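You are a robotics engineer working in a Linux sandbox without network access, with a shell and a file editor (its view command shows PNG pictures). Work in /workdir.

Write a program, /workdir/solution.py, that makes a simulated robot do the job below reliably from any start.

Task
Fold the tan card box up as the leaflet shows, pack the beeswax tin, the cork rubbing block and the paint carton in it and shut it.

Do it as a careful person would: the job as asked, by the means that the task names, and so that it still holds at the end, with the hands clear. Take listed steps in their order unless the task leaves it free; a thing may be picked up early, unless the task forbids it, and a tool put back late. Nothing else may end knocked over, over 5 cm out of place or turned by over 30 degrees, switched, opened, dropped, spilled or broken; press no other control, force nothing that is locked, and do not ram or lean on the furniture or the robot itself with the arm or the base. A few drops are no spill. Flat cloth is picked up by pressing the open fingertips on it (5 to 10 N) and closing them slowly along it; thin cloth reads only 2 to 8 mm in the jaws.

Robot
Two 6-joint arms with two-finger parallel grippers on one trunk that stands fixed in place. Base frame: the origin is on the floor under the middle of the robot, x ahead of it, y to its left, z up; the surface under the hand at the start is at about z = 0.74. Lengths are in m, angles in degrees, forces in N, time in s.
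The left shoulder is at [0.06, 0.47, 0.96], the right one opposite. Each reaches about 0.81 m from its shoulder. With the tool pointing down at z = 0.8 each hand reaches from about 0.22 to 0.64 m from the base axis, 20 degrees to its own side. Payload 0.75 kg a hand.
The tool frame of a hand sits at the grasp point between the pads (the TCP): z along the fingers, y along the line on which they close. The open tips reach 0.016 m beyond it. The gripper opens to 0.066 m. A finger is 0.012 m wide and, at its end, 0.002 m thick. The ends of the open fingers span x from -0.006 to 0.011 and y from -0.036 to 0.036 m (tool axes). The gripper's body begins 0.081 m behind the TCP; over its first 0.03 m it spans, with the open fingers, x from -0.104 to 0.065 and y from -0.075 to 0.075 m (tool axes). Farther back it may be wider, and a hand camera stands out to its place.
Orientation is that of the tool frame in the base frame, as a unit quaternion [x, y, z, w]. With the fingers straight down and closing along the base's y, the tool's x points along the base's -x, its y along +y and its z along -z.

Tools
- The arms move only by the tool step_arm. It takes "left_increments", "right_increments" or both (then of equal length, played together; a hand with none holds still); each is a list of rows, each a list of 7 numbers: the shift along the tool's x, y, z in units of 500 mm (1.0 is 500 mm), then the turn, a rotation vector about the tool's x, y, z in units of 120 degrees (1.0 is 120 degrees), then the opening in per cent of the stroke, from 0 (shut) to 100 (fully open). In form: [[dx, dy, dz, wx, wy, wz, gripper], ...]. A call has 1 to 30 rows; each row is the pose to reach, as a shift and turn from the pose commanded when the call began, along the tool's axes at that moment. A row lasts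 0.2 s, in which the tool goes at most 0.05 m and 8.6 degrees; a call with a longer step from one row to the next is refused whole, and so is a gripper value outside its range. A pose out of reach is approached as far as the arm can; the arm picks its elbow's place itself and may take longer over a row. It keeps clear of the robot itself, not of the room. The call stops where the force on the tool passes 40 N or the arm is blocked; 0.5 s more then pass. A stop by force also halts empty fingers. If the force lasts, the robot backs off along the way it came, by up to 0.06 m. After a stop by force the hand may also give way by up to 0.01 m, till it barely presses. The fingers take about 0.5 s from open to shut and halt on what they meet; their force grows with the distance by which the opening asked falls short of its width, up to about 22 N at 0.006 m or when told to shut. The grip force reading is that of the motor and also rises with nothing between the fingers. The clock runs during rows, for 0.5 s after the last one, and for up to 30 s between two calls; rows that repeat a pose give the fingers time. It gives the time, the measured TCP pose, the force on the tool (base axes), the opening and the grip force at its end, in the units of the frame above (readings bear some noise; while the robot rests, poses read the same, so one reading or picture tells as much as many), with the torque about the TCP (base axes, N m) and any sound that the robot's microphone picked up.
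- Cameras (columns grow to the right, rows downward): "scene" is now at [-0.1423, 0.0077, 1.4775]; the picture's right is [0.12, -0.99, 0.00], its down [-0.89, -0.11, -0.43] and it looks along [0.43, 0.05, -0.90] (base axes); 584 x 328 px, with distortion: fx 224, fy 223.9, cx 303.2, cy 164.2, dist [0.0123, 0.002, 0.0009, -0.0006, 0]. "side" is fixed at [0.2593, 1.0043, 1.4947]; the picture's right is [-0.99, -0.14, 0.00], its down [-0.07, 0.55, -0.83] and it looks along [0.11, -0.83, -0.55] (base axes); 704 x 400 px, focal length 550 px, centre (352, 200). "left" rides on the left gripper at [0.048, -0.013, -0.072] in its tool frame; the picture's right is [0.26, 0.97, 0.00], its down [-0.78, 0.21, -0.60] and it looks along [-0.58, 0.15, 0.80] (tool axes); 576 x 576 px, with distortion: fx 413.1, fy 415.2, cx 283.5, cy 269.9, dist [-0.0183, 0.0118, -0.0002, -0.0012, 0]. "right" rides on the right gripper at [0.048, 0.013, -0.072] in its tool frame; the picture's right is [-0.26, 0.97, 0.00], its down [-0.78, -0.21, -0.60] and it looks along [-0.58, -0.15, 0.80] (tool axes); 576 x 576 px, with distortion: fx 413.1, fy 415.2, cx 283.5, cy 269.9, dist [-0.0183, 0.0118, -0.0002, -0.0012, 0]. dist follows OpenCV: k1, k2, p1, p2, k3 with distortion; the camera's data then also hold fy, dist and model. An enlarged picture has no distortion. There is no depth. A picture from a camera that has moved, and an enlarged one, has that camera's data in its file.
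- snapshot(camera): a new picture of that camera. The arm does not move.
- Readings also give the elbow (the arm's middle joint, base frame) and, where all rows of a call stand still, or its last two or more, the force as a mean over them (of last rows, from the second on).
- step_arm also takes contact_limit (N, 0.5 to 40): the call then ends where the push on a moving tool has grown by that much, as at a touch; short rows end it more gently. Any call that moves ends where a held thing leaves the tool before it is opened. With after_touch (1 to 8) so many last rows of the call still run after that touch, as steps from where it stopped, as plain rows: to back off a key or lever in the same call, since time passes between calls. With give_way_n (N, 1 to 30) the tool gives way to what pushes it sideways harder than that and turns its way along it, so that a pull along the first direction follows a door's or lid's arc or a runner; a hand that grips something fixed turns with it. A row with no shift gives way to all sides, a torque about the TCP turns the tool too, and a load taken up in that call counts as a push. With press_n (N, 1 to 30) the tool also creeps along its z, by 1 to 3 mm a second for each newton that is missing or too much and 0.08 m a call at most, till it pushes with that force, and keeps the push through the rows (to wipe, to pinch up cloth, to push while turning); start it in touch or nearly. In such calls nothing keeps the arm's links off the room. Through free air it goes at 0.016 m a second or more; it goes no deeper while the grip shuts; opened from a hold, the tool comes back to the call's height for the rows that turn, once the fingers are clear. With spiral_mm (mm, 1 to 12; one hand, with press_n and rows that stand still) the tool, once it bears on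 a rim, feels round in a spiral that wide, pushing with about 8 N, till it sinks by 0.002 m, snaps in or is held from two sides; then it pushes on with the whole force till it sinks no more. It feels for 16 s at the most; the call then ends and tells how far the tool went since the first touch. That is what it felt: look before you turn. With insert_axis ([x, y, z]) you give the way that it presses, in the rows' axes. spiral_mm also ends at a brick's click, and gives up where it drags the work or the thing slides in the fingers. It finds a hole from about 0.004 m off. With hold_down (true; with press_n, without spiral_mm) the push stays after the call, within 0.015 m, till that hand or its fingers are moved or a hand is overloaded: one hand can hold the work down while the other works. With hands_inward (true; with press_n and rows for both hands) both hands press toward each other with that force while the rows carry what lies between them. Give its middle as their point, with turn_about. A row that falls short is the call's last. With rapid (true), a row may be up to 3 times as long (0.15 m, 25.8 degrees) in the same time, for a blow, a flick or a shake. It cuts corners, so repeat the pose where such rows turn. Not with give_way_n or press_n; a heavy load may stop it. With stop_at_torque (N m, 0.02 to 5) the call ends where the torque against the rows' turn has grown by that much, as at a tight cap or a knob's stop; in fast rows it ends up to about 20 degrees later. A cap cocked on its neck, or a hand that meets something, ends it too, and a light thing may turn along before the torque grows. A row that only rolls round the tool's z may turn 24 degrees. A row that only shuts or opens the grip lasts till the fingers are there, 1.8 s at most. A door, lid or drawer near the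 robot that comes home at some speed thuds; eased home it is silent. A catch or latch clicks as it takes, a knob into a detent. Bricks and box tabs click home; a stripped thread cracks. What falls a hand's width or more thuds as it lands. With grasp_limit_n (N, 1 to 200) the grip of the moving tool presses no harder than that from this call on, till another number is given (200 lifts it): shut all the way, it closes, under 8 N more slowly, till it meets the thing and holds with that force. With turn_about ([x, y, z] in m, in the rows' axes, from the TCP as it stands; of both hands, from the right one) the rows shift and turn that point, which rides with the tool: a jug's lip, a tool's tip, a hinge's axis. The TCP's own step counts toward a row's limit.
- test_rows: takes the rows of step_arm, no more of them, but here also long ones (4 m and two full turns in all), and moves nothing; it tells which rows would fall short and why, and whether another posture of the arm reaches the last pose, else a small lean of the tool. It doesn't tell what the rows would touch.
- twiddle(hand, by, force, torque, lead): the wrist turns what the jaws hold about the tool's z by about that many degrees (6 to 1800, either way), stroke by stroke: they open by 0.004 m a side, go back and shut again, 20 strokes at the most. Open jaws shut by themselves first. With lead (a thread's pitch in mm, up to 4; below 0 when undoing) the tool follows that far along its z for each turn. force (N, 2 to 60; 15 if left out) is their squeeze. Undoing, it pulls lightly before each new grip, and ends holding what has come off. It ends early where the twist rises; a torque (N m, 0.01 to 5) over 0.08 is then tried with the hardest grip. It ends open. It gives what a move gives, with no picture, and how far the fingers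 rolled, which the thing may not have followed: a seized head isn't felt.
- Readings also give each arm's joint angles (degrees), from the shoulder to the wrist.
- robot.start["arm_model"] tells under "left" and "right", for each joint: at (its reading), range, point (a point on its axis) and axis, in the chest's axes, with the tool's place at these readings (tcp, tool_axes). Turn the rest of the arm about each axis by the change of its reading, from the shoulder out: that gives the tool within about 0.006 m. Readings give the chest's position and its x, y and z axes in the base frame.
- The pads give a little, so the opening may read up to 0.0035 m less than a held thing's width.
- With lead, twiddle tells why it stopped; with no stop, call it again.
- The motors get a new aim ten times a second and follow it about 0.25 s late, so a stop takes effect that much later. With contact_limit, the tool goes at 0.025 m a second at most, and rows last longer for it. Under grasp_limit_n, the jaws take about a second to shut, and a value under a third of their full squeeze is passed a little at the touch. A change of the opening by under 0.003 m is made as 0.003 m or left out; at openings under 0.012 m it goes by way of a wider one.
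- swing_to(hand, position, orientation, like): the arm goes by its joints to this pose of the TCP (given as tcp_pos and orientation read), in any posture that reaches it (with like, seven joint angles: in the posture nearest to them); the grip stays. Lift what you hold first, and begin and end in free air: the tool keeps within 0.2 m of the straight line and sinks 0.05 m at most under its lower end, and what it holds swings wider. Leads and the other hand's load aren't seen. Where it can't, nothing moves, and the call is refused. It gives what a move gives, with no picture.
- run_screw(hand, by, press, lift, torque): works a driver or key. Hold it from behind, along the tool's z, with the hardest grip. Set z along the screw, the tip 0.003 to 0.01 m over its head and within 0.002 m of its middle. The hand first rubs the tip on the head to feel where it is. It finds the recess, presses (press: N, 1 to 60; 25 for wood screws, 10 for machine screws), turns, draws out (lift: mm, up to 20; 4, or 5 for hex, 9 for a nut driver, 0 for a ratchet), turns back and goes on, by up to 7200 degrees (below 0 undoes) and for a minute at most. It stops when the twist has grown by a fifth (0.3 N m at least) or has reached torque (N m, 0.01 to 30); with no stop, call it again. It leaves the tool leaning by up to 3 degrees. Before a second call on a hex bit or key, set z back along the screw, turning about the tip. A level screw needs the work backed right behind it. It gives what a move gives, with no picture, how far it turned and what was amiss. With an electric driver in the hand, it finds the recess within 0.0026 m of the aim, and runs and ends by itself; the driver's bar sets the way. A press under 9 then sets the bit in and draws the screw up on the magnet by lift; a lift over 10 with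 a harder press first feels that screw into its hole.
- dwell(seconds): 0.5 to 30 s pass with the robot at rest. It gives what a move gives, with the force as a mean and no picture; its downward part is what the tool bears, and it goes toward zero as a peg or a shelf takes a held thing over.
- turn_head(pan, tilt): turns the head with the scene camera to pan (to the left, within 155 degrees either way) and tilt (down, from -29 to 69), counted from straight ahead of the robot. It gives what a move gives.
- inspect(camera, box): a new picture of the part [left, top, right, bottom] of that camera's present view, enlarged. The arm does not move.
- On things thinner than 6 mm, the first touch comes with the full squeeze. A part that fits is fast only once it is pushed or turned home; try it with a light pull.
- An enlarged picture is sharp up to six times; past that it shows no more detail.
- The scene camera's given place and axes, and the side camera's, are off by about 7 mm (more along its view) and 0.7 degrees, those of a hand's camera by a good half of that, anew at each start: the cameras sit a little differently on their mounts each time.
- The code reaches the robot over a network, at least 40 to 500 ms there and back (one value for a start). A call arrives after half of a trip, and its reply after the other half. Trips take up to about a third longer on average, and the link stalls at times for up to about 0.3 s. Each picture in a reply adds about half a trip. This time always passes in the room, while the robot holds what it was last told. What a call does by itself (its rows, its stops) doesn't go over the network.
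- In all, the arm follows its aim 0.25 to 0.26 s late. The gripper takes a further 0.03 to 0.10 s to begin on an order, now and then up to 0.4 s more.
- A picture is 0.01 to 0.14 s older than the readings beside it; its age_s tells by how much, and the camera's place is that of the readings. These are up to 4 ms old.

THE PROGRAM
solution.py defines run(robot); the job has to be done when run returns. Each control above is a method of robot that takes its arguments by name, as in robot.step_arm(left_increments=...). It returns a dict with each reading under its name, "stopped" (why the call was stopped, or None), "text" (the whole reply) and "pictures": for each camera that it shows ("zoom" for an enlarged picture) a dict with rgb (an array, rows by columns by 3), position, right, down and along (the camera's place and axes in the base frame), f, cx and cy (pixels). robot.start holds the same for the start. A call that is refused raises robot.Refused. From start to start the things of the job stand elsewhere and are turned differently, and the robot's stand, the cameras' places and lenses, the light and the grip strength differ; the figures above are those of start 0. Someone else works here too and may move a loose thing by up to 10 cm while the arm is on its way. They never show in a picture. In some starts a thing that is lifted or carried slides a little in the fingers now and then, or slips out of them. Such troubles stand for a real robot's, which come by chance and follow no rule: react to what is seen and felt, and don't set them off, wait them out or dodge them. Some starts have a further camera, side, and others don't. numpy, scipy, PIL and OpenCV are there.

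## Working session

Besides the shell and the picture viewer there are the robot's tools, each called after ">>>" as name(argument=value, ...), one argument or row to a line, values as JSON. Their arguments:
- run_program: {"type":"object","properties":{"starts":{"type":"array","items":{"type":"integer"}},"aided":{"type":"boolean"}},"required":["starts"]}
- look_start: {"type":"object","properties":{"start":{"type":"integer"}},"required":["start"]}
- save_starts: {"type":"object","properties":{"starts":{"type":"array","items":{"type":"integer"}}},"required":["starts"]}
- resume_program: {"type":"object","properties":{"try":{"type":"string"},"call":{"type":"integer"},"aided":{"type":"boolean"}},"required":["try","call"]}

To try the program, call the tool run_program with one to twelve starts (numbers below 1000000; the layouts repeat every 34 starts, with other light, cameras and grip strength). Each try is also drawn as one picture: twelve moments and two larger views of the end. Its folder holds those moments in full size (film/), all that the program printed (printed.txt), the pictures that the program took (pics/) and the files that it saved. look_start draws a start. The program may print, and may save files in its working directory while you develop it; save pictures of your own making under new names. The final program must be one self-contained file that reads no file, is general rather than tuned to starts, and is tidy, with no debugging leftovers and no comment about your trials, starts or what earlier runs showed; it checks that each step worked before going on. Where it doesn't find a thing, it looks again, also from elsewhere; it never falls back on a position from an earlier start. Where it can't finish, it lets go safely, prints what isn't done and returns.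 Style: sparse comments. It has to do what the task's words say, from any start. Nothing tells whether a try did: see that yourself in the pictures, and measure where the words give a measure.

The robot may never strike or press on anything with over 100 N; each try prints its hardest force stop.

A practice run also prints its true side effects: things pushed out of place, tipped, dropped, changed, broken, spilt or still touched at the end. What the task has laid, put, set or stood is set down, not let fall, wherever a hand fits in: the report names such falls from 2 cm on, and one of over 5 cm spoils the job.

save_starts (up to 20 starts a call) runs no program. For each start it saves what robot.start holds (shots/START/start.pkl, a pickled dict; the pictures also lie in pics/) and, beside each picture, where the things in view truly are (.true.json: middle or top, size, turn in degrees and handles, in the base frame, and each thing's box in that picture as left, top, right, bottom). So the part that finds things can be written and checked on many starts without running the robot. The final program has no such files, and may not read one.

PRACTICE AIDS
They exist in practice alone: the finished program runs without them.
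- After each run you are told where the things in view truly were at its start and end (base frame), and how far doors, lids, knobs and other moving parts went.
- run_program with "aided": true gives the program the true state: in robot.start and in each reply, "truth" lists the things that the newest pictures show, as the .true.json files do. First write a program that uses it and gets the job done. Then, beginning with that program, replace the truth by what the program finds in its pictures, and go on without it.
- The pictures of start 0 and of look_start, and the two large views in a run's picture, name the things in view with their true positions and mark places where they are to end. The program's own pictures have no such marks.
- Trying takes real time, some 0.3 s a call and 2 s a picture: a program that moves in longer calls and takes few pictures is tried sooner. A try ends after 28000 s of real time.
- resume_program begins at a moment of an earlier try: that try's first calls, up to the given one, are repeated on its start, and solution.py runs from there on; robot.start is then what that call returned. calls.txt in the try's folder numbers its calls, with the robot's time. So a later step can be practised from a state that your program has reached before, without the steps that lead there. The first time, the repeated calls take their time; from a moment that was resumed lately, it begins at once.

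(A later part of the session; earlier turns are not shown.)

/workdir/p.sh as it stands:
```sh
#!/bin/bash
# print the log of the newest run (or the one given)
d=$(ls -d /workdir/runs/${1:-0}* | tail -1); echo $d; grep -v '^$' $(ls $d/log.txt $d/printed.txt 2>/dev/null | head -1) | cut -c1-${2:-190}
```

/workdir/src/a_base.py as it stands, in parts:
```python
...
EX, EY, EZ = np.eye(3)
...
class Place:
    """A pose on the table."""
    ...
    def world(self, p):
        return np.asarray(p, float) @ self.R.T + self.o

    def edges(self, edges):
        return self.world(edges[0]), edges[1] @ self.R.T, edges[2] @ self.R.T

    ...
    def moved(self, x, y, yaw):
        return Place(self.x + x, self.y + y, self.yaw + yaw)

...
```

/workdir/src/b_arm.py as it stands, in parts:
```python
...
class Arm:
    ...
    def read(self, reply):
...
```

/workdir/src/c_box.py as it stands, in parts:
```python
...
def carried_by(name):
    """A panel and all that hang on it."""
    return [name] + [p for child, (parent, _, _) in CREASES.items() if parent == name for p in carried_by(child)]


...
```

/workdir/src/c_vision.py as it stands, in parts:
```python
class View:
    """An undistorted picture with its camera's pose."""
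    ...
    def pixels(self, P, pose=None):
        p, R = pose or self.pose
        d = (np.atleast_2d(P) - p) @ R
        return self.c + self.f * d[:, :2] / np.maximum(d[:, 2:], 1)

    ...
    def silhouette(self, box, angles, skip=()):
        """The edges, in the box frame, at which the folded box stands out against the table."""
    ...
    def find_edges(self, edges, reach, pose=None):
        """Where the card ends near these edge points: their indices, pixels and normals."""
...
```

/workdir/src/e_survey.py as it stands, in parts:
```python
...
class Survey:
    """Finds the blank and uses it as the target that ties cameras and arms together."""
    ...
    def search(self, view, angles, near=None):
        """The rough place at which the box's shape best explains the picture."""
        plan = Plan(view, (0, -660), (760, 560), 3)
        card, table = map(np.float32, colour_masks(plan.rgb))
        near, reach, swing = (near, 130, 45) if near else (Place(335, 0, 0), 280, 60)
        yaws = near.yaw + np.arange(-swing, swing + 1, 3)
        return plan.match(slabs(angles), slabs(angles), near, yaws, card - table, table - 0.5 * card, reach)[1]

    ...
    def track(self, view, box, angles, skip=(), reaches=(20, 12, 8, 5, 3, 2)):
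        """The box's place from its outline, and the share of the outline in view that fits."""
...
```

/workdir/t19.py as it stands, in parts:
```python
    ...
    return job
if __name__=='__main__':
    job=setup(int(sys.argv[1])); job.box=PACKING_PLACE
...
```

```bash
cd /workdir && cat src/f_bench.py
```

```text
def other(hand):
    return HANDS[hand == "left"]


def station(point, R, grip=(5, 0, 0), gap=None, force=None):
    """The pose that puts the tool's point `grip` on `point`."""
    return np.asarray(point, float) - R @ np.asarray(grip, float), R, gap, force


class Bench:
    """What is known of the box, and the moves and looks that all steps share."""

    def __init__(self, robot):
        self.rig = Rig(robot)
        self.survey = Survey(self.rig)
        self.box = self.table_end = self.trouble = None
        self.angles = dict.fromkeys(CREASES, 0)
        self.doubts = []
        self.holders = set()
        self.offset = {hand: np.zeros(3) for hand in HANDS}

    def park(self, *hands):
        rig, rests = self.rig, {hand: (vec(320, SIDE[hand] * 400, 970), tool(-SIDE[hand] * 40)) for hand in hands}
        for hand in self.holders & set(hands):
            self.rise(hand, 20)
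        self.holders -= set(hands)
        paths = {}
        for hand in hands:
            x, y, z = tip = rig.arms[hand].goal[0]
            if np.linalg.norm(tip - rests[hand][0]) > 1:
                paths[hand] = rig.path(hand, (vec(x, y, max(z, TABLE + 130)),), rests[hand], step=40, turn=8)
        try:
            rig.play(paths)
        except Failed:
            self.withdraw()
            rig.adrift.update(hands)
        for hand in hands:
            if hand in rig.adrift or np.linalg.norm(rig.miss(hand)) > 8:
                note('(swing %s %s)' % (hand, rig.miss(hand)))
                rig.swing(hand, *rests[hand])

    def withdraw(self):
        """After a mishap: let go, and back away along the fingers."""
        self.rig.carrying, self.holders = False, set()
        for hand, arm in self.rig.arms.items():
            for _ in range(3):
                tip, R = arm.goal = arm.pose()
                if tip[2] > TABLE + 215:
                    break
                with suppress(Failed):
                    self.rig.move(hand, (tip, R, min(arm.width + 14, STROKE)), (tip,), (tip - 25 * R[:, 2],),
                                  (tip - 25 * R[:, 2] + 40 * EZ,), grasp_limit_n=200)
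                    break

    def calibrate(self):
        for _ in range(3):
            guess, *views = self.survey.find_blank()
            for hand in HANDS:
                self.tour(hand, guess, views)
                self.park(hand)
            if self.survey.still_there(guess, views[0]):
                self.box = self.survey.adjust(views, guess)
                self.table_end = self.survey.table_end()
                said(self, self.box, 1)
                note('end', self.table_end)
                if all(sum(view.camera == hand for view in views) >= 3 for hand in HANDS):
                    return
            self.survey.forget()
        raise Failed("the cameras could not be matched on the blank")

    def tour(self, hand, box, views):
        """Pictures of the blank from a hand in several postures."""
        side, edges = SIDE[hand], box.edges(self.survey.blank)
        for x, y, z, look, point, lean in ((-40, 110, 190, -50, 0, 0), (-50, 60, 120, 25, -90, 25),
                                           (30, 150, 110, -130, -150, 25), (0, 120, 90, -85, -90, 10),
                                           (-10, 30, 130, 80, -60, 40), (-70, 40, 100, -20, 0, 20)):
            tip = vec(min(box.x, 340) + x, side * (y + max(side * box.y - 20, -40)), TABLE + z)
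            self.rig.move(hand, (tip, tool(side * look, side * point, lean), STROKE), step=40, turn=8)
            view = self.survey.hand_view(hand)
            first = views[-1].camera != hand
            turns = [(0, 0, 0)] + first * [(0.05, 0, 0), (-0.05, 0, 0), (0, 0.05, 0), (0, -0.05, 0)]
            pose, count = max((view.align(edges, (50, 30, 20, 12, 8, 5, 3), t) for t in turns), key=lambda r: r[1])
            note(count)
            if count > 70:
                view.pose = pose
                views.append(view)
                self.survey.note_hue(view, box, {})
                if first:
                    self.survey.adjust(views, box)

    def based(self, hand, tip, R=None, gap=None, force=None):
        """A station of the box frame, in the base frame."""
        turn = self.box.R
        return (None if tip is None else self.box.world(tip) - self.offset[hand], None if R is None else turn @ R,
                gap, None if force is None else turn @ force)

    def move(self, hand, *stations, **options):
        self.rig.move(hand, *[self.based(hand, *s) for s in stations], **options)

    def move_together(self, stations, **options):
        self.rig.play({hand: self.rig.path(hand, *[self.based(hand, *s) for s in stations[hand]], **options)
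                       for hand in stations})

    def spot(self, hand, grip=(0, 0, 0)):
        """Where a point of the tool is in the box frame."""
        p, R = self.rig.arms[hand].pose()
        return self.box.local(p + R @ np.asarray(grip, float) + self.offset[hand])

    def wait(self, seconds):
        self.rig.take(self.rig.robot.dwell(seconds=seconds))

    def relocate(self, skip=()):
        """Find the box anew with the head camera, leaving these panels out of account."""
        survey, before = self.survey, self.box
        extent = np.vstack(slabs({}) + slabs(self.angles))
        view = survey.zoom(self.box.world(extent))
        box, share = survey.track(view, self.box, self.angles, skip)
        if share < 0.7:
            wide = survey.table_view()
            found, fit = survey.track(wide, survey.search(wide, self.angles, self.box), self.angles, skip)
            if fit > share + 0.05 and found.apart(box) > 6:
                view = survey.zoom(found.world(extent))
                box, share = survey.track(view, found, self.angles, skip)
        record(self, view, self.angles)
        said(self, box, share)
        if share < 0.3:
            raise Failed("the box isn't seen")
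        self.box = box
        return view, box.apart(before)

    def seek(self, skip):
        for pose in HEAD_POSES:
            self.survey.aim_head(pose)
            with suppress(Failed):
                return self.relocate(skip)[0]
        raise Failed("the box isn't seen from anywhere")

    def recheck(self, within=15):
        if self.relocate()[1] > within:
            raise Failed("the box has moved")

    def doubt(self, name, choices):
        """Have the next review decide among these angles of a crease, or sets of angles from it outward."""
        self.doubts.append((name, [c if isinstance(c, dict) else {name: c} for c in choices]))

    def review(self):
        """With the hands out of the way: where is the box, and what has the last step done to it?"""
        self.park(*HANDS)
        view = self.seek([panel for name, _ in self.doubts for panel in carried_by(name)])
        for name, choices in self.doubts:
            self.angles.update(view.best_fold(self.box, self.angles, name, choices))
        judged(self)
        self.doubts = []
        self.box = self.survey.track(view, self.box, self.angles, reaches=(5, 3, 2))[0]

    def sight(self, hand, skip=()):
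        """Correct the hand's place by what its camera shows of the box."""
        view, tip = self.survey.hand_view(hand), self.rig.arms[hand].pose()[0]
        (p0, R0), edges = view.pose, self.box.edges(view.silhouette(self.box, self.angles, skip))
        (p, R), count = view.align(edges, (30, 20, 12, 8, 5, 3), spread=(4, 0.012))
        shift = p + R @ R0.T @ (tip - p0) - tip
        sighted(self, hand, view, edges, (p, R), count, shift)
        if count > 20 and np.linalg.norm(shift) < 12:
            self.offset[hand][:2] = shift[:2]
        else:
            self.recheck(6)

    def descend(self, hand, goal, height, aside=(0, 0, 0), skip=None, pause=0.3):
        """Come to rest over a station, then go down to it. With `skip` the hand's camera corrects it on the way."""
        tip, R, gap, _ = goal
        self.move(hand, (tip + max(height, 95 - tip[2]) * EZ + aside, R, gap), step=40, turn=8)
        self.move(hand, (tip + height * EZ + aside,), (tip + pause * (height * EZ + aside),), step=20)
        self.expect_free(hand)
        if skip is not None:
            self.sight(hand, skip)
        for stop in [tip + 0.5 * height * EZ] * (pause > 0.5) + [tip]:
            self.move(hand, (stop,), step=10)
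            self.expect_free(hand)
        self.rig.settle(hand)

    def expect_free(self, hand):
        if self.rig.miss(hand)[2] > 8:
            raise Failed("something is in the %s hand's way" % hand)

    def rise(self, hand, height=70):
        tip = self.spot(hand)
        self.move(hand, (tip + 5 * EZ,), (tip + height * EZ,))

    def holding(self, hand, y):
        return vec(0, y, CARD), tool(90 * SIDE[hand], -90 * SIDE[hand], 33)

    def hold(self, hand, push=(0, 0, 0), y=None, force=19):
        """Press the box on the table with the open fingertips, ready for a push that is to come."""
        point, R = self.holding(hand, {"left": 12, "right": -40}[hand] if y is None else y)
        self.move(hand, (point + 90 * EZ, R, 45), step=40, turn=8)
        self.move(hand, (point + 7 * EZ,), step=15)
        self.move(hand, (point - EZ, None, None, -force * EZ), step=3)
        self.holders.add(hand)
        self.move(hand, (self.spot(hand) - 2 * EZ, None, None, -force * EZ - push))

    def drag(self, place):
        """Slide the box to a place. It takes both hands, far apart, to turn it as well."""
        front, flap = max(self.angles[name] for name in ("front", "inner")), self.angles["flap"]
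        choices = {"left": (12, -40) if front > 5 else (110, 60, 12, -40),
                   "right": (-162, -110, -60) if flap > 5 else (-250, -200, -162, -110, -60)}
        spots = {}
        for hand in HANDS:
            for y in choices[hand]:
                point, R = self.holding(hand, y)
                if all(self.rig.arms[hand].reaches(p.world(point), p.R @ R) and p.world(point)[1] > self.table_end + 30
                       for p in (self.box, place)):
                    spots.setdefault(hand, y)
        if len(spots) == 2 and spots["left"] - spots["right"] < 160:
            del spots["left"]
        if not spots:
            raise Failed("the box is out of reach")
        press = 10 if self.trouble else 14
        for hand, y in spots.items():
            self.hold(hand, y=y, force=press)
        self.recheck()
        move = vec(place.x - self.box.x, place.y - self.box.y, place.yaw - self.box.yaw)
        way = [self.box.moved(*m) for m in np.linspace(0 * move, move, 3 + int(self.box.apart(place) / 12))]
        paths = {}
        for hand in spots:
            tip, R = self.rig.arms[hand].pose()
            point, R = self.box.local(tip) - EZ, self.box.R.T @ R
            force = press * (0.45 * unit(place.world(point) - tip) - EZ)
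            paths[hand] = [(p.world(point), p.R @ R, 45, force) for p in way + way[-1:]]
        self.rig.play(paths)
        self.box = place
```

```bash
cd /workdir && cat src/e_survey.py src/c_vision.py src/c_box.py
```

```text
def colour_masks(rgb):
    r, g, b = np.moveaxis(rgb.astype(np.float32) + 1, -1, 0)
    return (r > 1.3 * b) & (r > 1.03 * g) & (r < 1.55 * g) & (r > 45), (g > 1.15 * r) & (b > r * 0.95)


class Survey:
    """Finds the blank and uses it as the target that ties cameras and arms together."""

    def __init__(self, rig):
        self.rig = rig
        self.blank = blank_edges()
        self.head_fix = np.zeros(6)
        self.head = self.head_pose = None
        self.card_hue = {}

    def aim_head(self, pose=HEAD_POSES[0]):
        if pose != self.head_pose:
            self.rig.take(self.rig.robot.turn_head(pan=pose[0], tilt=pose[1]))
            self.head, self.head_pose = self.rig.look("scene"), pose

    def fixed(self, pose, fix):
        p, R = pose
        return p + R @ fix[:3], R @ expm(fix[3:])

    def zoom(self, points):
        """An enlarged head camera picture that takes in these points."""
        uv = self.head.pixels(points)
        height, width = self.head.rgb.shape[:2]
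        half = max(np.ptp(uv[:, 0]) + 12, (np.ptp(uv[:, 1]) + 12) * width / height, width / 6) / 2
        half = vec(half, half * height / width)
        middle = (uv.min(0) + uv.max(0)) / 2
        box = np.clip(np.r_[middle - half, middle + half], 0, (width, height) * 2)
        view = View(self.rig.robot.inspect(camera="scene", box=[int(v) for v in box])["pictures"]["zoom"], "scene")
        view.pose = self.fixed(view.given, self.head_fix)
        return view

    def table_view(self):
        return self.zoom([(x, y, TABLE) for x in (200, 700) for y in (-500, 430)])

    def search(self, view, angles, near=None):
        """The rough place at which the box's shape best explains the picture."""
        plan = Plan(view, (0, -660), (760, 560), 3)
        card, table = map(np.float32, colour_masks(plan.rgb))
        near, reach, swing = (near, 130, 45) if near else (Place(335, 0, 0), 280, 60)
        yaws = near.yaw + np.arange(-swing, swing + 1, 3)
        return plan.match(slabs(angles), slabs(angles), near, yaws, card - table, table - 0.5 * card, reach)[1]

    def note_hue(self, view, box, angles):
        hues = hue(view.rgb)[(view.cover(box, slabs(angles)) > 0) & (view.hidden == 0)]
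        if np.sum(hues > 0) > 1000:
            self.card_hue[view.camera] = np.median(hues[hues > 0])

    def table_end(self):
        """How far the table goes to the right."""
        plan = Plan(self.table_view(), (200, -660), (700, 0), 3)
        seen = cv2.morphologyEx(np.uint8(colour_masks(plan.rgb)[1]), cv2.MORPH_OPEN, np.ones((6, 6)))
        return plan.points[seen > 0][:, 1].min(initial=-280)

    def find_item(self, view, item, low, high):
        """The item's place within these bounds, if it is seen there."""
        ratio = hue(view.rgb) / self.card_hue[view.camera]
        likeness = np.clip(np.minimum(ratio - item.hues[0], item.hues[1] - ratio) / 0.02, -1, 1)
        near, yaws = Place(*np.add(low, high) / 2, 0), np.arange(-90, 90, 12)
        for cell in (3, 1):
            plan = Plan(view, low, high, cell, TABLE + item.HEIGHT)
            like = view.sample(likeness, plan.uv, 0)
            shown = (view.sample(view.hidden, plan.uv, 1, 0) == 0) | (like > 0)
            yaws = yaws[:1] if item.round else yaws
            score, near = plan.match([item.solid], [item.top], near, yaws, like * shown, -like)
            low, high, yaws = near.o[:2] - 80, near.o[:2] + 80, near.yaw + np.arange(-12, 13, 2)
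        self.score = score
        return near if score > 0.72 else None

    def track(self, view, box, angles, skip=(), reaches=(20, 12, 8, 5, 3, 2)):
        """The box's place from its outline, and the share of the outline in view that fits."""
        x, edges = vec(box.x, box.y, box.yaw), view.silhouette(box, angles, skip)
        for reach in reaches:
            i, uv, n = view.find_edges(Place(*x).edges(edges), reach)
            if len(i) < 30:
                return box, 0
            fit = least_squares(lambda y: ((view.pixels(Place(*y).world(edges[0, i])) - uv) * n).sum(1), x,
                                loss="cauchy", f_scale=max(reach / 5, 0.7))
            x = fit.x
        shown = view.sample(view.hidden, view.pixels(Place(*x).world(edges[0])), 1, 0) == 0
        return Place(*x), np.sum(np.abs(fit.fun) < 1.2) / max(shown.sum(), 60)

    def find_blank(self):
        for pose in HEAD_POSES:
            self.aim_head(pose)
            wide = self.table_view()
            box = self.track(wide, self.search(wide, {}), {}, reaches=(8, 5, 3, 2))[0]
            view = self.blank_view(box)
            if view:
                self.note_hue(view, box, {})
                return box, view
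        raise Failed("the box's blank isn't seen")

    def blank_view(self, box):
        """An enlarged picture whose pose is fitted to the blank, if the blank lies there."""
        edges = box.edges(self.blank)
        view = self.zoom(edges[0])
        view.pose, count = view.align(edges, (8, 5, 3, 2))
        note(count)
        return view if count > 0.45 * len(edges[0]) else None

    def still_there(self, box, before):
        now, points = self.blank_view(box), box.world(self.blank[0])
        return bool(now) and np.abs(now.pixels(points) - before.pixels(points)).mean() < 1.5

    def forget(self):
        self.head_fix = np.zeros(6)
        for arm in self.rig.arms.values():
            arm.calib = np.zeros(15)

    def hand_pose(self, arm, shot, calib):
        q, lever, offset, turn = shot
        tip, R, _ = arm.true_fk(q, calib, lever)
        return tip + R @ (offset + calib[9:12]), R @ expm(calib[12:]) @ turn

    def hand_view(self, hand):
        arm, view = self.rig.arms[hand], self.rig.look(hand)
        p, R, J = arm.fk(arm.q)
        view.shot = arm.q, J[2], R.T @ (view.given[0] - p) - TIP * EZ, R.T @ view.given[1]
        view.pose = self.hand_pose(arm, view.shot, arm.calib)
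        return view

    def adjust(self, views, box):
        """Joint offsets, camera mounts and the blank's place that agree with all pictures."""
        arms = self.rig.arms
        arm_spread = np.r_[np.radians([1, 1.2, 1.5, 2.5, 2.5, 2.5, 2, 2, 2]), 3, 3, 3, [0.005] * 3]
        spread = np.r_[arm_spread, arm_spread, 5, 5, 7, [0.01] * 3, 10, 10, 1]
        prior = np.r_[np.zeros(36), box.x, box.y, box.yaw]
        part = {"left": slice(0, 15), "right": slice(15, 30), "scene": slice(30, 36)}

        def pose(view, x):
            if view.camera == "scene":
                return self.fixed(view.given, x[part["scene"]])
            return self.hand_pose(arms[view.camera], view.shot, x[part[view.camera]])

        def misfit(k, x):
            view, (i, uv, n) = views[k], found[k]
            return ((view.pixels(Place(*x[36:]).world(self.blank[0, i]), pose(view, x)) - uv) * n).sum(1)

        found = [view.find_edges(box.edges(self.blank), 3) for view in views]
        x = np.r_[arms["left"].calib, arms["right"].calib, self.head_fix, box.x, box.y, box.yaw]
        for scale in (50, 10, 3, 1, 1, 1):
            H, g = np.eye(39), (x - prior) / spread
            for k, view in enumerate(views):
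                r, J = misfit(k, x), np.zeros((len(found[k][0]), 39))
                for j in np.r_[part[view.camera], 36:39]:
                    J[:, j] = (misfit(k, x + 0.01 * spread * np.eye(39)[j]) - r) / 0.01
                w = 0.06 / (1 + (r / scale) ** 2)
                H, g = H + J.T @ (J * w[:, None]), g + J.T @ (w * r)
            x = x - spread * np.linalg.solve(H, g)
        arms["left"].calib, arms["right"].calib, self.head_fix = x[:15], x[15:30], x[30:36]
        note([round(np.mean(np.abs(misfit(k, x)) < 1.5), 1).item() for k in range(len(views))] if len(views) > 8 else '')
        return Place(*x[36:])



class View:
    """An undistorted picture with its camera's pose."""

    def __init__(self, pic, camera=None):
        self.camera = camera
        self.f = vec(pic["f"], pic.get("fy", pic["f"]))
        self.c = vec(pic["cx"], pic["cy"])
        self.rgb = np.ascontiguousarray(pic["rgb"])
        if pic.get("dist") is not None:
            K = np.array([[self.f[0], 0, self.c[0]], [0, self.f[1], self.c[1]], [0, 0, 1]])
            self.rgb = cv2.undistort(self.rgb, K, vec(*pic["dist"]))
        axes = np.column_stack([pic["right"], pic["down"], pic["along"]])
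        self.given = vec(*pic["position"]) * 1000, Rotation.from_matrix(axes).as_matrix()
        self.pose = self.given
        im = cv2.GaussianBlur(self.rgb.astype(np.float32), (0, 0), 0.8)
        top = im.max(2)
        self.tan, self.red = im[..., 0] - im[..., 2], im[..., 0]
        grey = ((top - im.min(2) < 0.24 * top) | (top < 25)).astype(np.uint8)
        self.hidden = cv2.dilate(cv2.morphologyEx(grey, cv2.MORPH_OPEN, np.ones((11, 11))), np.ones((7, 7)))

    def pixels(self, P, pose=None):
        p, R = pose or self.pose
        d = (np.atleast_2d(P) - p) @ R
        return self.c + self.f * d[:, :2] / np.maximum(d[:, 2:], 1)

    def on_plane(self, uv, z):
        p, R = self.pose
        uv = np.atleast_2d(uv)
        rays = np.c_[(uv - self.c) / self.f, np.ones(len(uv))] @ R.T
        return p + rays * ((z - p[2]) / rays[:, 2:])

    def sample(self, image, uv, outside, order=1):
        return map_coordinates(image, [uv[..., 1], uv[..., 0]], order=order, cval=outside)

    def across(self, edges, pose=None):
        """The pixels of edge points, and the edges' normals in the picture."""
        P, T, N = edges
        u = self.pixels(P, pose)
        t = self.pixels(P + T, pose) - u
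        n = self.pixels(P + N, pose) - u
        t /= np.linalg.norm(t, axis=1, keepdims=True) + 1e-9
        n -= t * (n * t).sum(1, keepdims=True)
        return u, n / (np.linalg.norm(n, axis=1, keepdims=True) + 1e-9)

    def cover(self, place, parts):
        mask = np.zeros(self.tan.shape, np.uint8)
        for part in parts:
            cv2.fillConvexPoly(mask, cv2.convexHull(np.int32(self.pixels(place.world(part)) * 16)), 1, shift=4)
        return mask

    def best_fold(self, box, angles, name, choices):
        """Which of these ways to fold a panel, and those that hang on it, agrees best with the picture."""
        moving, scores = carried_by(name), []
        rest = self.cover(box, slabs(angles, [p for p in PANELS if p not in moving]))
        card, table = colour_masks(self.rgb)
        votes = (np.float32(card) - table) * (rest == 0)
        flat = np.vstack([rim(PANELS[p], 0)[0] for p in moving])
        loose = np.tile(flat @ CREASES[name][1] > CREASES[name][2] + 8, 2)
        scale = (self.f[0] / np.linalg.norm(box.o - self.pose[0])) ** 2 * loose.sum() * 40
        for choice in choices:
            trial = {**angles, **choice}
            P, T = map(np.vstack, zip(*(folded_rim(p, trial, z) for z in (0, CARD) for p in moving)))
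            eye = box.local(self.pose[0])
            u, n = self.across(box.edges((P, T, np.cross(T, P - eye) / 1000)))
            seen = loose & ~hidden_by_card(eye, P, trial) & (self.sample(self.hidden, u, 1, 0) == 0)
            step = np.abs(self.sample(self.red, u + 1.5 * n, 0) - self.sample(self.red, u - 1.5 * n, 0))
            edge = np.sum(np.minimum(step[seen] / 30, 1) - 0.3) / loose.sum()
            scores.append(edge + np.sum(votes * self.cover(box, slabs(trial, moving))) / scale)
        return choices[np.argmax(scores)]

    def silhouette(self, box, angles, skip=()):
        """The edges, in the box frame, at which the folded box stands out against the table."""
        mask = self.cover(box, slabs(angles))
        P, T = map(np.vstack, zip(*(folded_rim(panel, angles, z) for panel in PANELS if panel not in skip
                                    for z in (0, CARD))))
        N = np.cross(T, P - box.local(self.pose[0]))
        N /= np.linalg.norm(N, axis=1, keepdims=True)
        edges = np.array([np.r_[P, P], np.r_[T, T], np.r_[N, -N]])
        u, n = self.across(box.edges(edges))
        free = [self.sample(mask, u + n * k, 1, 0) == 0 for k in (1.6, 3, 5)]
        return edges[:, np.all(free, 0)]

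    def find_edges(self, edges, reach, pose=None):
        """Where the card ends near these edge points: their indices, pixels and normals."""
        (p, R), P = pose or self.pose, edges[0]
        u, n = self.across(edges, pose)
        s = np.arange(-reach - 1, reach + 1.01, 0.5)
        S = u[:, None] + n[:, None] * s[None, :, None]
        v, hidden = self.sample(self.tan, S, np.nan), self.sample(self.hidden, S, 1, 0)
        g = np.nan_to_num(v[:, :-4] - v[:, 4:]) * (hidden[:, 2:-2] == 0)
        i, k = np.arange(len(P)), g.argmax(1)
        ok = (g[i, k] > 10) & (k > 0) & (k < g.shape[1] - 1) & ((P - p) @ R[:, 2] > 30)
        k = np.clip(k, 1, g.shape[1] - 2)
        bend = np.minimum(g[i, k - 1] - 2 * g[i, k] + g[i, k + 1], -1e-6)
        off = s[2:-2][k] + np.clip(0.25 * (g[i, k - 1] - g[i, k + 1]) / bend, -0.5, 0.5)
        return i[ok], (u + n * off[:, None])[ok], n[ok]

    def align(self, edges, reaches, turn=(0, 0, 0), spread=(8, 0.06)):
        """The camera pose that lays the edge points on the picture, and how many fit."""
        p, R = self.pose
        pivot = p + 100 * R[:, 2]

        def moved(x):
            Q = expm(R @ x[3:])
            return pivot + Q @ (p - pivot) + x[:3], Q @ R

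        x = np.r_[0.0, 0, 0, turn]
        for reach in reaches:
            i, uv, n = self.find_edges(edges, reach, moved(x))
            weight = max(reach / 8, 0.5) / np.repeat(spread, 3)
            fit = least_squares(
                lambda y: np.r_[((self.pixels(edges[0][i], moved(y)) - uv) * n).sum(1), y * weight], x,
                loss="cauchy", f_scale=max(reach / 6, 0.7), x_scale=[1] * 3 + [0.01] * 3, max_nfev=12)
            x = fit.x
        return moved(x), int((np.abs(fit.fun[:-6]) < 1).sum())



def hue(rgb):
    """From 0 for red to 1 for yellow, and -1 for what has no warm colour. Blurred rims take it from within."""
    r, g, b = np.moveaxis(cv2.blur(rgb, (3, 3)).astype(np.float32) + 1, -1, 0)
    warm = np.float32((r > 1.25 * b) & (r > 0.98 * g) & (r > 35))
    weight = cv2.erode(warm, np.ones((5, 5))) + 0.01 * warm
    yellow, red = (cv2.GaussianBlur(weight * (c - b), (0, 0), 2) for c in (g, r))
    return np.where(warm > 0, yellow / (red + 1e-6), -1)


class Plan:
    """A picture laid flat on a level plane, as a map of square cells."""

    def __init__(self, view, low, high, cell, z=TABLE):
        self.view, self.low, self.cell, self.z = view, vec(*low), cell, z
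        xs, ys = (np.arange(a, b, cell) for a, b in zip(low, high))
        self.points = np.stack([*np.meshgrid(xs, ys, indexing="ij"), np.full((len(xs), len(ys)), z)], -1)
        self.uv = view.pixels(self.points.reshape(-1, 3)).reshape(len(xs), len(ys), 2).astype(np.float32)
        self.rgb = cv2.remap(view.rgb, self.uv, None, cv2.INTER_LINEAR)

    def cells(self, points):
        return np.round((points[..., :2] - self.low) / self.cell).astype(np.int32)

    def paint(self, layer, points, value):
        cv2.fillConvexPoly(layer, cv2.convexHull(self.cells(points)[:, ::-1].copy()), float(value))

    def read(self, layer, points):
        i, j = np.moveaxis(np.clip(self.cells(points), 0, np.array(layer.shape) - 1), -1, 0)
        return layer[i, j]

    def match(self, parts, faces, near, yaws, inside, outside, reach=np.inf):
        """The place at which a thing's faces cover most of `inside`, with most of `outside` around its parts."""
        far = np.linalg.norm((self.points - near.o)[..., :2], axis=2) > reach
        best, ring = (-np.inf, near), np.ones((int(24 / self.cell) + 1,) * 2)
        for yaw in yaws:
            shadows = [self.view.on_plane(self.view.pixels(Place(near.x, near.y, yaw).world(part)), self.z) - near.o
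                       for part in parts + faces]
            half = int(np.abs(np.vstack(shadows)[:, :2]).max() / self.cell) + len(ring)
            whole, face = np.zeros((2, 2 * half + 1, 2 * half + 1), np.float32)
            for k, shadow in enumerate(shadows):
                corners = cv2.convexHull(np.int32(shadow[:, 1::-1] / self.cell + half + 0.5))
                cv2.fillConvexPoly(whole if k < len(parts) else face, corners, 1)
            outer, inner = cv2.dilate(whole, ring) - whole, face - cv2.erode(face, ring)
            score = cv2.filter2D(np.float32(inside), -1, 0.3 * inner / inner.sum() + 0.2 * face / face.sum())
            score += cv2.filter2D(np.float32(outside), -1, 0.5 * outer / outer.sum()) - 2 * far
            i, j = np.unravel_index(score.argmax(), score.shape)
            if score[i, j] > best[0]:
                best = score[i, j], Place(*self.points[i, j, :2], yaw)
        return best



def mirrored(half):
    return half + [(-x, y) for x, y in half[::-1]]


# Each panel's parent, the way it points on the flat blank, and how far out its crease lies.
CREASES = {
    "front": ("floor", EY, 86.6), "top": ("front", EY, 135.5), "inner": ("top", EY, 142.4),
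    "back": ("floor", -EY, 86.6), "lid": ("back", -EY, 135.5), "flap": ("lid", -EY, 298.5)}
PANELS = {
    "floor": mirrored([(91.5, -86.6), (91.5, 86.6)]),
    "front": mirrored([(93, 86.6), (93, 135.5)]),
    "top": mirrored([(88.7, 135.5), (88.4, 142.4)]),
    "inner": mirrored([(88.4, 142.4), (86, 188.7)]),
    "back": mirrored([(93, -135.5), (93, -86.6)]),
    "lid": mirrored([(87.3, -298), (87.3, -135.5)]),
    "flap": mirrored([(70.5, -337.5), (82, -298)])}
for _name, _s in (("far", 1), ("near", -1)):
    for _part, _crease, _outline in (
            ("side", ("floor", _s * EX, 91.5), [(91.5, -83.3), (140.3, -83.3), (140.3, 83.3), (91.5, 83.3)]),
            ("front ear", (_name + " side", EY, 83.3),
             [(95, 83.3), (138.3, 83.3), (138.3, 123), (128.7, 142.7), (95, 142.7)]),
            ("back ear", (_name + " side", -EY, 83.3),
             [(95, -139), (128.3, -139), (138.3, -119.3), (138.3, -83.3), (95, -83.3)]),
            ("tab", ("inner", EY, 188.7), [(33, 188.7), (68, 188.7), (66, 191.7), (35, 191.7)]),
            ("wing", ("lid", _s * EX, 87), [(87, -290), (127.7, -274.3), (127.7, -185.3), (117, -166),
                                            (110, -156), (103, -148), (95, -142.6), (87, -141.7)])):
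        CREASES[_name + " " + _part] = _crease
        PANELS[_name + " " + _part] = [(_s * x, y) for x, y in _outline][::_s]
SLOTS = [[(s * 32.7, 82), (s * 69, 82), (s * 69, 77.3), (s * 32.7, 77.3)][::s] for s in (1, -1)]


def folded(panel, points, angles):
    """Where points of the flat blank lie once the creases have these angles."""
    p = np.asarray(points, float)
    while panel in CREASES:
        parent, out, distance = CREASES[panel]
        crease = out * distance + EZ * CARD / 2
        p = (p - crease) @ rot(np.cross(out, EZ), angles.get(panel, 0)).T + crease
        panel = parent
    return p


def rim(outline, z, step=4):
    """Points along a counterclockwise outline, and its direction there."""
    points, ways = [], []
    for a, b in zip(outline, outline[1:] + outline[:1]):
        a, d = vec(*a, z), vec(*b, z) - (*a, z)
        n = int(np.linalg.norm(d) / step)
        points += [a + d * (k + 0.5) / n for k in range(n)]
        ways += [unit(d)] * n
    return np.array(points), np.array(ways)


def covers(panel, points, margin=0.0):
    outline = np.float32(PANELS[panel])
    return np.array([cv2.pointPolygonTest(outline, (float(x), float(y)), True) > margin for x, y, _ in points])


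def blank_edges():
    """Points, directions and outward normals of the flat blank's cut edges."""
    P, T = map(np.vstack, zip(*(rim(outline, CARD) for outline in [*PANELS.values(), *SLOTS])))
    N = np.cross(T, EZ)
    free = ~np.any([covers(panel, P + 3.5 * N, -0.5) for panel in PANELS], 0)
    free |= (np.abs(P[:, 1] - 79.6) < 3) & (np.abs(P[:, 0]) < 80)
    return np.array([P[free], T[free], N[free]])


def folded_rim(panel, angles, z):
    P, T = rim(PANELS[panel], z)
    moved = folded(panel, P, angles)
    return moved, folded(panel, P + T, angles) - moved


def slabs(angles, panels=PANELS):
    return [folded(panel, [(x, y, z) for x, y in PANELS[panel] for z in (0, CARD)], angles) for panel in panels]


def hidden_by_card(eye, points, angles):
    """Which points of the box frame can't be seen from there for the box's own panels."""
    hidden = np.zeros(len(points), bool)
    for panel in PANELS:
        origin, *ends = folded(panel, np.vstack([0 * EZ, np.eye(3)]) + EZ * CARD / 2, angles)
        e, p = (eye - origin) @ (ends - origin).T, (points - origin) @ (ends - origin).T
        through = np.flatnonzero((p[:, 2] * e[2] < 0) & (np.abs(p[:, 2]) > CARD))
        if len(through):
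            p = p[through]
            hidden[through] |= covers(panel, p + (e - p) * p[:, 2:] / (p[:, 2:] - e[2]), -1.5)
    return hidden


def carried_by(name):
    """A panel and all that hang on it."""
    return [name] + [p for child, (parent, _, _) in CREASES.items() if parent == name for p in carried_by(child)]


class Item:
    """A thing to pack. Its hues are given as shares of the card's, its slot in the box frame."""

    HEIGHT = 20

    def __init__(self, name, length, width, hues, slot, rough=False):
        self.name, self.width, self.hues, self.slot, self.rough = name, width, hues, slot, rough
        self.round = length == width
        if self.round:
            self.outline = np.array([(*polar(width / 2, a), 0) for a in range(0, 360, 20)])
        else:
            corners = mirrored([(length / 2, -width / 2), (length / 2, width / 2)])
            self.outline = np.vstack([rim(corners, 0, 10)[0], np.c_[corners, np.zeros(4)]])
        self.solid = np.vstack([self.outline, self.outline + self.HEIGHT * EZ])
        self.top = (0.92 if self.round else 1) * self.outline + self.HEIGHT * EZ
        self.place = None
        self.stowed = False
```

```bash
cd /workdir && ./p.sh 105_start1029 600 | tail -6; cat t25.py; ls runs/105_start1029/pics | tail -30; cat vm.py
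```

```text
>> moving the box to fold it [reloc err [ 4.  -3.8 -0.2] 0.63] 
  = (379,45,0.0) box=375,50,0 #115 
>> lifting the far side sight 75 [ 1.6 -1.3  0.1] land w64.8 g0 in 76.1,5.7 out 140.7,0.1 Fz10; shut w64.2 g8 in 76.5,3.2 out 140.6,0.0 Fz21; 
  up from 64 ff8 m 0,2,1 w60 F 14,-8,20 box=371,50,1 LS=40 RS=88 RBE=-15 [reloc err [22.6 -4.2 -4.1] 0.29] [reloc err [26.5 -2.3 -4.9] 0.23] [reloc err [22.  -5.4 -4.3] 0.25] [reloc err [25.5 -4.5 -4.8] 0.21] 
FAILED the box isn't seen from anywhere ['experiment:1862', 'work:1705', 'carry_on:1726'] box=366,49,1
clock 268 real 384 cpu 11
import glob,pickle,sys,time
exec(''.join(open(f).read() for f in sorted(glob.glob('/workdir/src/*.py'))))
sprung_back = [dict(zip(LOCKED, a)) for a in product((42, 51), range(4, 60, 7), (55, 65, 75))]
early = [dict(zip(LOCKED, a)) for a in product(range(0, 57, 4), (3, 12, 30, 50), (3, 8, 14, 22))]
for run in sorted(glob.glob('runs/09[0-9]*'))+sorted(glob.glob('runs/08[0-9]*')):
    n=0
    for f in sorted(glob.glob(run+'/view*.pkl')):
        d=pickle.load(open(f,'rb'))
        if d['camera']!='scene' or d['tag'] or d['believed']['front']<30: continue
        v=View(dict(f=d['f'][0],fy=d['f'][1],cx=d['c'][0],cy=d['c'][1],rgb=cv2.imdecode(d['jpg'],1),right=EX,down=EY,along=EZ,position=(0,0,0)),'scene'); v.pose=d['pose']
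        t=time.time(); r=v.best_fold(Place(*d['box'][1:]),d['believed'],'front',[LOCKED]+sprung_back+early)
        print(f,list(r.values()),[round(d['angles'][k]) for k in LOCKED],'%.1f'%(time.time()-t)); break
136_zoom.json
136_zoom.png
142_zoom.json
142_zoom.png
145_left.json
145_left.png
157_zoom.json
157_zoom.png
158_zoom.json
158_zoom.png
159_zoom.json
159_zoom.png
161_scene.json
161_scene.png
162_zoom.json
162_zoom.png
163_zoom.json
163_zoom.png
165_scene.json
165_scene.png
166_zoom.json
166_zoom.png
167_zoom.json
167_zoom.png
169_scene.json
169_scene.png
170_zoom.json
170_zoom.png
171_zoom.json
171_zoom.png
"""vm.py cols width files(.pkl/.jpg/.png): montage"""
import sys,pickle,cv2,numpy as np
cols,w=int(sys.argv[1]),int(sys.argv[2]); ims=[]
for f in sys.argv[3:]:
    im=cv2.imdecode(pickle.load(open(f,'rb'))['jpg'],1)[...,::-1] if f.endswith('pkl') else cv2.imread(f)
    im=cv2.resize(im,(w,im.shape[0]*w//im.shape[1]),interpolation=cv2.INTER_AREA); cv2.putText(im,f[5:8]+' '+f.split('/')[-1][:-4],(3,12),0,0.4,(0,255,255)); ims.append(im)
H=max(i.shape[0] for i in ims); M=np.zeros((H*-(-len(ims)//cols),w*cols,3),np.uint8)
for k,i in enumerate(ims): M[H*(k//cols):H*(k//cols)+len(i),w*(k%cols):w*(k%cols+1)]=i
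cv2.imwrite('/workdir/m.png',M)
```

```bash
cd /workdir && R=runs/105_start1029; python3 vm.py 2 600 $R/pics/142_zoom.png $R/pics/157_zoom.png $R/pics/159_zoom.png $R/pics/163_zoom.png; cat devkit.py
```

```text
import pickle,base64,copy,traceback,time,io,sys,zlib
np.set_printoptions(precision=1,suppress=True,linewidth=200)
SHORT={'left side':'LS','right side':'RS','left front ear':'LFE','right front ear':'RFE','left back ear':'LBE','right back ear':'RBE','front wall':'FW','wall top':'WT','inner wall':'IW','back wall':'BW','lid':'LID','lid flap':'FL','left lid wing':'LW','right lid wing':'RW'}
Place.__str__=lambda s:"(%.0f,%.0f,%.1f)"%(s.x,s.y,s.yaw)
def tr(r): return {t['name']:t for t in r.get('truth') or []}
SAID={}; KNOWN={}; NREC=[0]
def tstr(r,full=False):
    t=tr(r); b=t.get('tan card box'); d={}
    if b: d['box']='%d,%d,%.0f%s'%(*[round(v*1000) for v in b['centre'][:2]],(b['yaw']%360)-180,' TILT%s'%b['tilt'] if b.get('tilt') else '')
    d.update({v:'%d'%round(t['tan card box '+k]['now']) for k,v in SHORT.items() if 'tan card box '+k in t})
    out=' '.join('%s=%s'%(k,v) for k,v in d.items() if (v!='0' if full else SAID.get(k,'0')!=v)); SAID.update(d)
    return out
def note(*a): print(*a,end=' ')
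class Counted:
    def __init__(s,robot,n): s._r=robot; s.n=n; s.start=robot.start; s.Refused=robot.Refused; s.last=robot.start
    def __getattr__(s,k):
        def f(**kw):
            s.n+=1; s.last=getattr(s._r,k)(**kw); KNOWN.update(tr(s.last))
            for key in s.last:
                if k=='step_arm' and key not in s.start and not key.startswith('stop') and key not in('heard','truth','stopped','text','pictures') and not key.startswith(('left_','right_')) and 'joints allow' not in key: note('{%s: %s}'%(key,str(s.last[key])[:150]))
            for line in s.last.get('text','').splitlines():
                if line.split(':')[0] not in s.last and k=='step_arm' and not line.startswith('stop'): note('{%s}'%line[:200])
            if s.last.get('heard'): note('[heard %s]'%s.last['heard'])
            return s.last
        return f
def pl(v):
    if isinstance(v,Place): return ('Place',v.x,v.y,v.yaw)
    if isinstance(v,Item): return ('Item',pl(v.place),v.stowed)
    return type(v)(pl(x) for x in v) if type(v) in(tuple,list) else {k:pl(x) for k,x in v.items()} if type(v) is dict else v
def unpl(v): return Place(*v[1:]) if type(v) is tuple and v and isinstance(v[0],str) and v[0]=='Place' else type(v)(unpl(x) for x in v) if type(v) in(tuple,list) else {k:unpl(x) for k,x in v.items()} if type(v) is dict else v
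def plain(o,skip): return {k:pl(v) for k,v in o.__dict__.items() if k not in skip and not callable(v)}
def unplain(o,d):
    for k,v in d.items(): setattr(o,k,unpl(v))
def checkpoint(job,name=None):
    sv=job.survey; n=job.rig.robot.n
    ck=dict(exact=1,known=KNOWN,clicks=job.rig.clicks,calls=n,name=name,job=plain(job,('rig','survey','plan','foreign','trouble')),arms={h:plain(a,()) for h,a in job.rig.arms.items()},survey=plain(sv,('rig','head','blank')),
            head=sv.head and dict(f=sv.head.f,c=sv.head.c,given=sv.head.given,pose=sv.head.pose,shape=sv.head.rgb.shape))
    pickle.dump(ck,open(f'ck_{name or n}.pkl','wb')); note('#%s'%n)
def stage(job):
    checkpoint(job)
    if 'hook' in globals(): hook(job)
def make(robot):
    if STATE is None: return Job(Counted(robot,0)),None
    ck=pickle.loads(base64.b64decode(STATE)); KNOWN.update(ck['known'])
    init=Arm.__init__; Arm.__init__=lambda s,h,st:unplain(s,ck['arms'][h]); job=Job(Counted(robot,ck['calls'])); Arm.__init__=init
    j=ck['job']; j.pop('holder',0); j.setdefault('done',list(j.pop('tries',__import__('collections').Counter()).elements()))
    for a in job.rig.arms.values(): a.range[2,0]=a.STRAIGHT; a.__dict__.setdefault('home',a.q)
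    items=job.items; job.rig.clicks=ck['clicks']; unplain(job.survey,ck['survey']); unplain(job,ck['job'])
    if job.items is not items:
        for it,(_,p,s) in zip(items,job.items): it.place,it.stowed=p,s
        job.items=items
    if job.table_end is None: job.table_end=-345
    job.survey.head_pose=job.survey.head_pose or HEAD_POSES[0]
    v=job.survey.head=View.__new__(View); v.__dict__.update(ck['head']); v.rgb=np.zeros(v.shape,np.uint8)
    if not ck.get('exact'):
        for a in job.rig.arms.values(): a.bias[:]=0
        job.rig.adrift=set(HANDS); job.park(*HANDS)
    else: job.rig.adrift=set()
    return job,ck['name'] or 'stage'
def log(job,h,tag=''):
    a=job.rig.arms[h]; r=job.rig.reply
    f=lambda v:','.join('%d'%round(x) for x in v); note('\n  '+tag,'m',f(job.rig.miss(h)@job.box.R),'w%.0f'%a.width,'F',f(np.array(r[h+'_contact_force'])@job.box.R),tstr(r))
def shot(job,pts=None,cam='side'):
    b=job.box; pts=b.world(pts if pts is not None else [(x,y,z) for x in(-150,150) for y in(-200,200) for z in(0,100)])
    if cam=='scene': return job.survey.zoom(pts)
    if not hasattr(job.rig,'side'): job.rig.side=job.rig.look('side')
    uv=job.rig.side.pixels(pts); m=(uv.min(0)+uv.max(0))/2; hw=max(np.ptp(uv[:,0]),np.ptp(uv[:,1])*1.76,118)/2; hw=vec(hw,hw/1.76)
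    job.rig.robot.inspect(camera='side',box=[int(v) for v in np.clip(np.r_[m-hw,m+hw],0,(704,400)*2)])
def run(robot):
    job,at=make(robot); t=time.time(); out=sys.stdout
    if STATE is None: sys.stdout=open('log.txt','w',buffering=1)
    try: experiment(job,at); print('\nDONE')
    except Failed as e: print('\nFAILED',e,[f'{f.name}:{f.lineno}' for f in traceback.extract_tb(e.__traceback__)][1:4],tstr(job.rig.reply))
    except Exception: traceback.print_exc(file=sys.stdout)
    print('clock %.0f'%job.rig.reply['clock'],'real %.0f'%(time.time()-t),'cpu %.0f'%time.process_time())
    if STATE is None:
        sys.stdout.close(); sys.stdout=out; s=open('log.txt').read()
        print('\n'.join(l[:130] for l in re.findall(r'Trouble.*|FAILED.*|DONE|\w*Error.*',s))); print({n:job.tries(n) for n in job.done if job.tries(n)>1},tstr(job.rig.robot.last,True))
LONG={'far':'left','near':'right'}
FULL={'front':'front wall','top':'wall top','inner':'inner wall','back':'back wall','lid':'lid','flap':'lid flap'}
def true_name(n):
    if n in FULL: return 'tan card box '+FULL[n]
    a,b=n.split(' ',1); return 'tan card box %s %s'%(LONG[a],'lid wing' if b=='wing' else b)
def true_angle(job,n): return KNOWN.get(true_name(n),{}).get('now',0)
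def record(job,view,angles=None,tag=''):
    pickle.dump(dict(jpg=cv2.imencode('.png',view.rgb)[1],f=view.f,c=view.c,pose=view.pose,box=pl(job.box),angles={n:true_angle(job,n) for n in CREASES},believed=dict(job.angles),truth=dict(KNOWN),seen=list(tr(job.rig.robot.last)),tag=tag,camera=view.camera,hue=job.survey.card_hue),open('view%03d.pkl'%job.rig.robot.n,'wb'))
def said(job,box,share):
    b=KNOWN.get('tan card box')
    if not b:
        if share<0.7: note('[share %.2f]'%share)
        return
    e=np.array([box.x-b['centre'][0]*1000,box.y-b['centre'][1]*1000,(box.yaw-b['yaw'])%360-180])
    if share<0.7 or np.abs(e-getattr(job,'off',e)).max()>2.5 or not hasattr(job,'off'): note('[reloc err',e,'%.2f]'%share)
    if not hasattr(job,'off'): job.off=e
def judged(job):
    names=[n for name,ch in job.doubts for n in ch[0]]
    note('\n  =',job.box,*['%s %d%s'%(n,job.angles[n],'(%d)'%round(true_angle(job,n)) if KNOWN else '') for n in names],tstr(job.rig.robot.last))
def tips(job,h,tag,out):
    a=job.rig.arms[h]; R=a.pose()[1]; s=np.sign(R[:,1]@job.box.R@out)
    o,i=[job.spot(h,(5,k*s*a.width/2,0)) for k in(1,-1)]
    note(tag,'w%.1f g%.0f in %.1f,%.1f out %.1f,%.1f'%(a.width,a.grip,i@out,i[2],o@out,o[2]),'Fz%.0f;'%job.rig.reply[h+'_contact_force'][2])
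def sighted(job,h,v,e,pose,n,shift):
    note('sight',n,shift@job.box.R)
    im=v.rgb.copy()
    for P,c in((v.pose,(255,0,0)),(pose,(0,255,0))):
        for u in v.pixels(e[0],P):
            if np.abs(u).max()<2000: cv2.circle(im,tuple(int(x) for x in u),1,c,-1)
    cv2.imwrite('hand%03d.jpg'%job.rig.robot.n,im[...,::-1]); record(job,v,tag='hand')
def spotted(job,view,item,seen=0):
    p=item.place if seen==0 else seen; t=KNOWN.get(item.name); record(job,view,tag='items')
    s='%s %s'%(item.name[:4],p)
    if seen!=0 or p is None or job.survey.score<0.8 or not hasattr(item,'told') or np.linalg.norm(item.told-p.o)>4:
        note('\n  '*(item is job.items[0] and seen==0)+s,'%.2f'%job.survey.score,'' if not t else 'e%s'%np.array([p.x-t['centre'][0]*1000,p.y-t['centre'][1]*1000]).round() if p else 'true %s'%t['centre'])
    if p and seen==0: item.told=p.o
```

View /workdir/m.png

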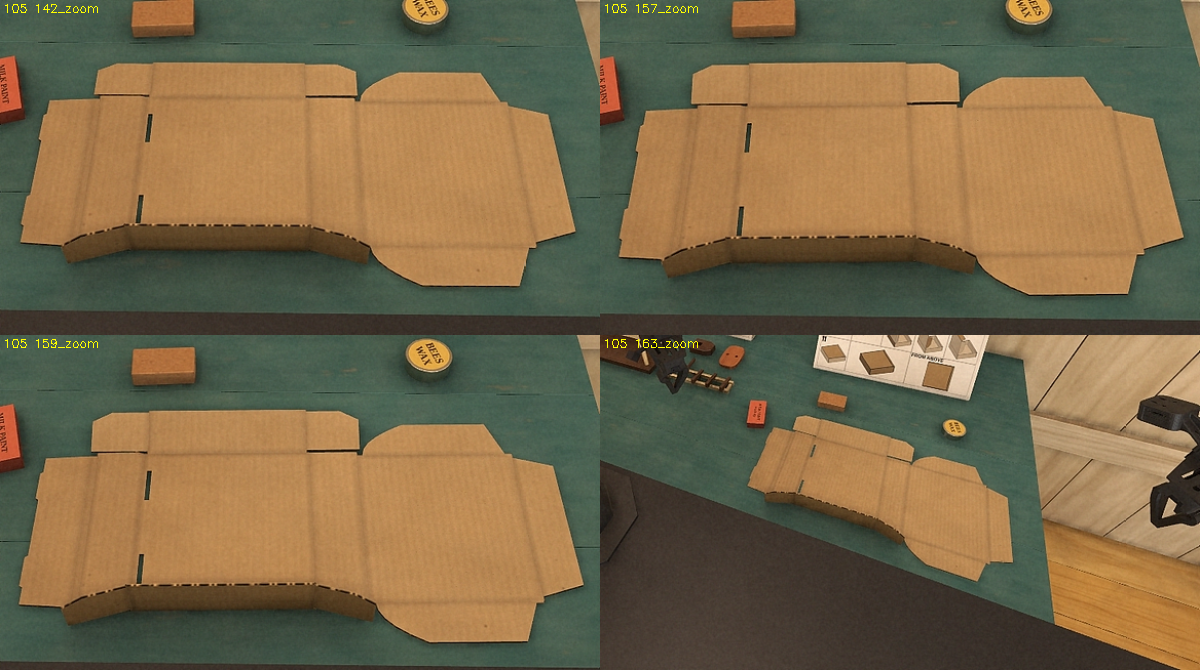

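```bash
cd /workdir && cat > t26.py <<'E'
import glob,pickle,sys,time,json
exec(''.join(open(f).read() for f in sorted(glob.glob('/workdir/src/*.py'))))
np.set_printoptions(precision=1,suppress=True,linewidth=200)
def load(f):
    d=pickle.load(open(f,'rb'))
    v=View(dict(f=d['f'][0],fy=d['f'][1],cx=d['c'][0],cy=d['c'][1],rgb=cv2.imdecode(d['jpg'],1),right=EX,down=EY,along=EZ,position=(0,0,0)),'scene'); v.pose=d['pose']
    return d,v
if __name__=='__main__':
    d,v=load('runs/105_start1029/view130.pkl')
    print(d['box'],{k:x for k,x in d['believed'].items() if x},{k:round(x) for k,x in d['angles'].items() if abs(x)>1})
    S=Survey(None); skip=carried_by('far side')
    box=Place(*d['box'][1:])
    for start in (box,box.moved(-4,0,0),box.moved(-9,0,0)):
        b=start
        for r in (20,12,8,5,3,2):
            b,s=S.track(v,b,d['believed'],skip,(r,)); print('%.0f %.0f %.1f %.2f'%(b.x,b.y,b.yaw,s),end=' | ')
        print()
    b=S.search(v,d['believed'],box); print(b.x,b.y,b.yaw)
    im=v.rgb.copy()
    e=v.silhouette(box,d['believed'],skip)
    for u in v.pixels(box.world(e[0])): cv2.circle(im,tuple(int(x) for x in u),1,(255,0,0),-1)
    i,uv,n=v.find_edges(box.edges(e),20)
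    for u in uv: cv2.circle(im,tuple(int(x) for x in u),1,(0,255,255),-1)
    im[v.hidden>0]//=2
    cv2.imwrite('m.png',im[...,::-1]); print(im.shape)
E
python3 t26.py
```

```text
('Place', np.float64(379.60014888759855), np.float64(45.286373052280034), np.float64(0.04560385042115096)) {'far side': 19, 'near side': np.int64(89), 'near front ear': -16, 'near back ear': -16} {'far side': 19, 'near side': 88, 'near front ear': -15, 'near back ear': -15}
391 44 -3.2 0.21 | 391 44 -3.6 0.22 | 390 44 -3.3 0.25 | 389 45 -3.2 0.25 | 389 45 -3.2 0.27 | 389 45 -3.2 0.29 | 
371 45 0.8 0.53 | 371 45 1.0 0.81 | 371 44 0.9 0.85 | 371 44 1.0 0.87 | 371 44 0.9 0.82 | 371 44 0.9 0.79 | 
371 45 0.9 0.79 | 371 45 1.0 0.86 | 371 44 0.9 0.83 | 371 44 1.0 0.84 | 371 44 0.9 0.81 | 371 44 0.9 0.78 | 
372.0 45.0 0.04560385042115096
(327, 584, 3)
```

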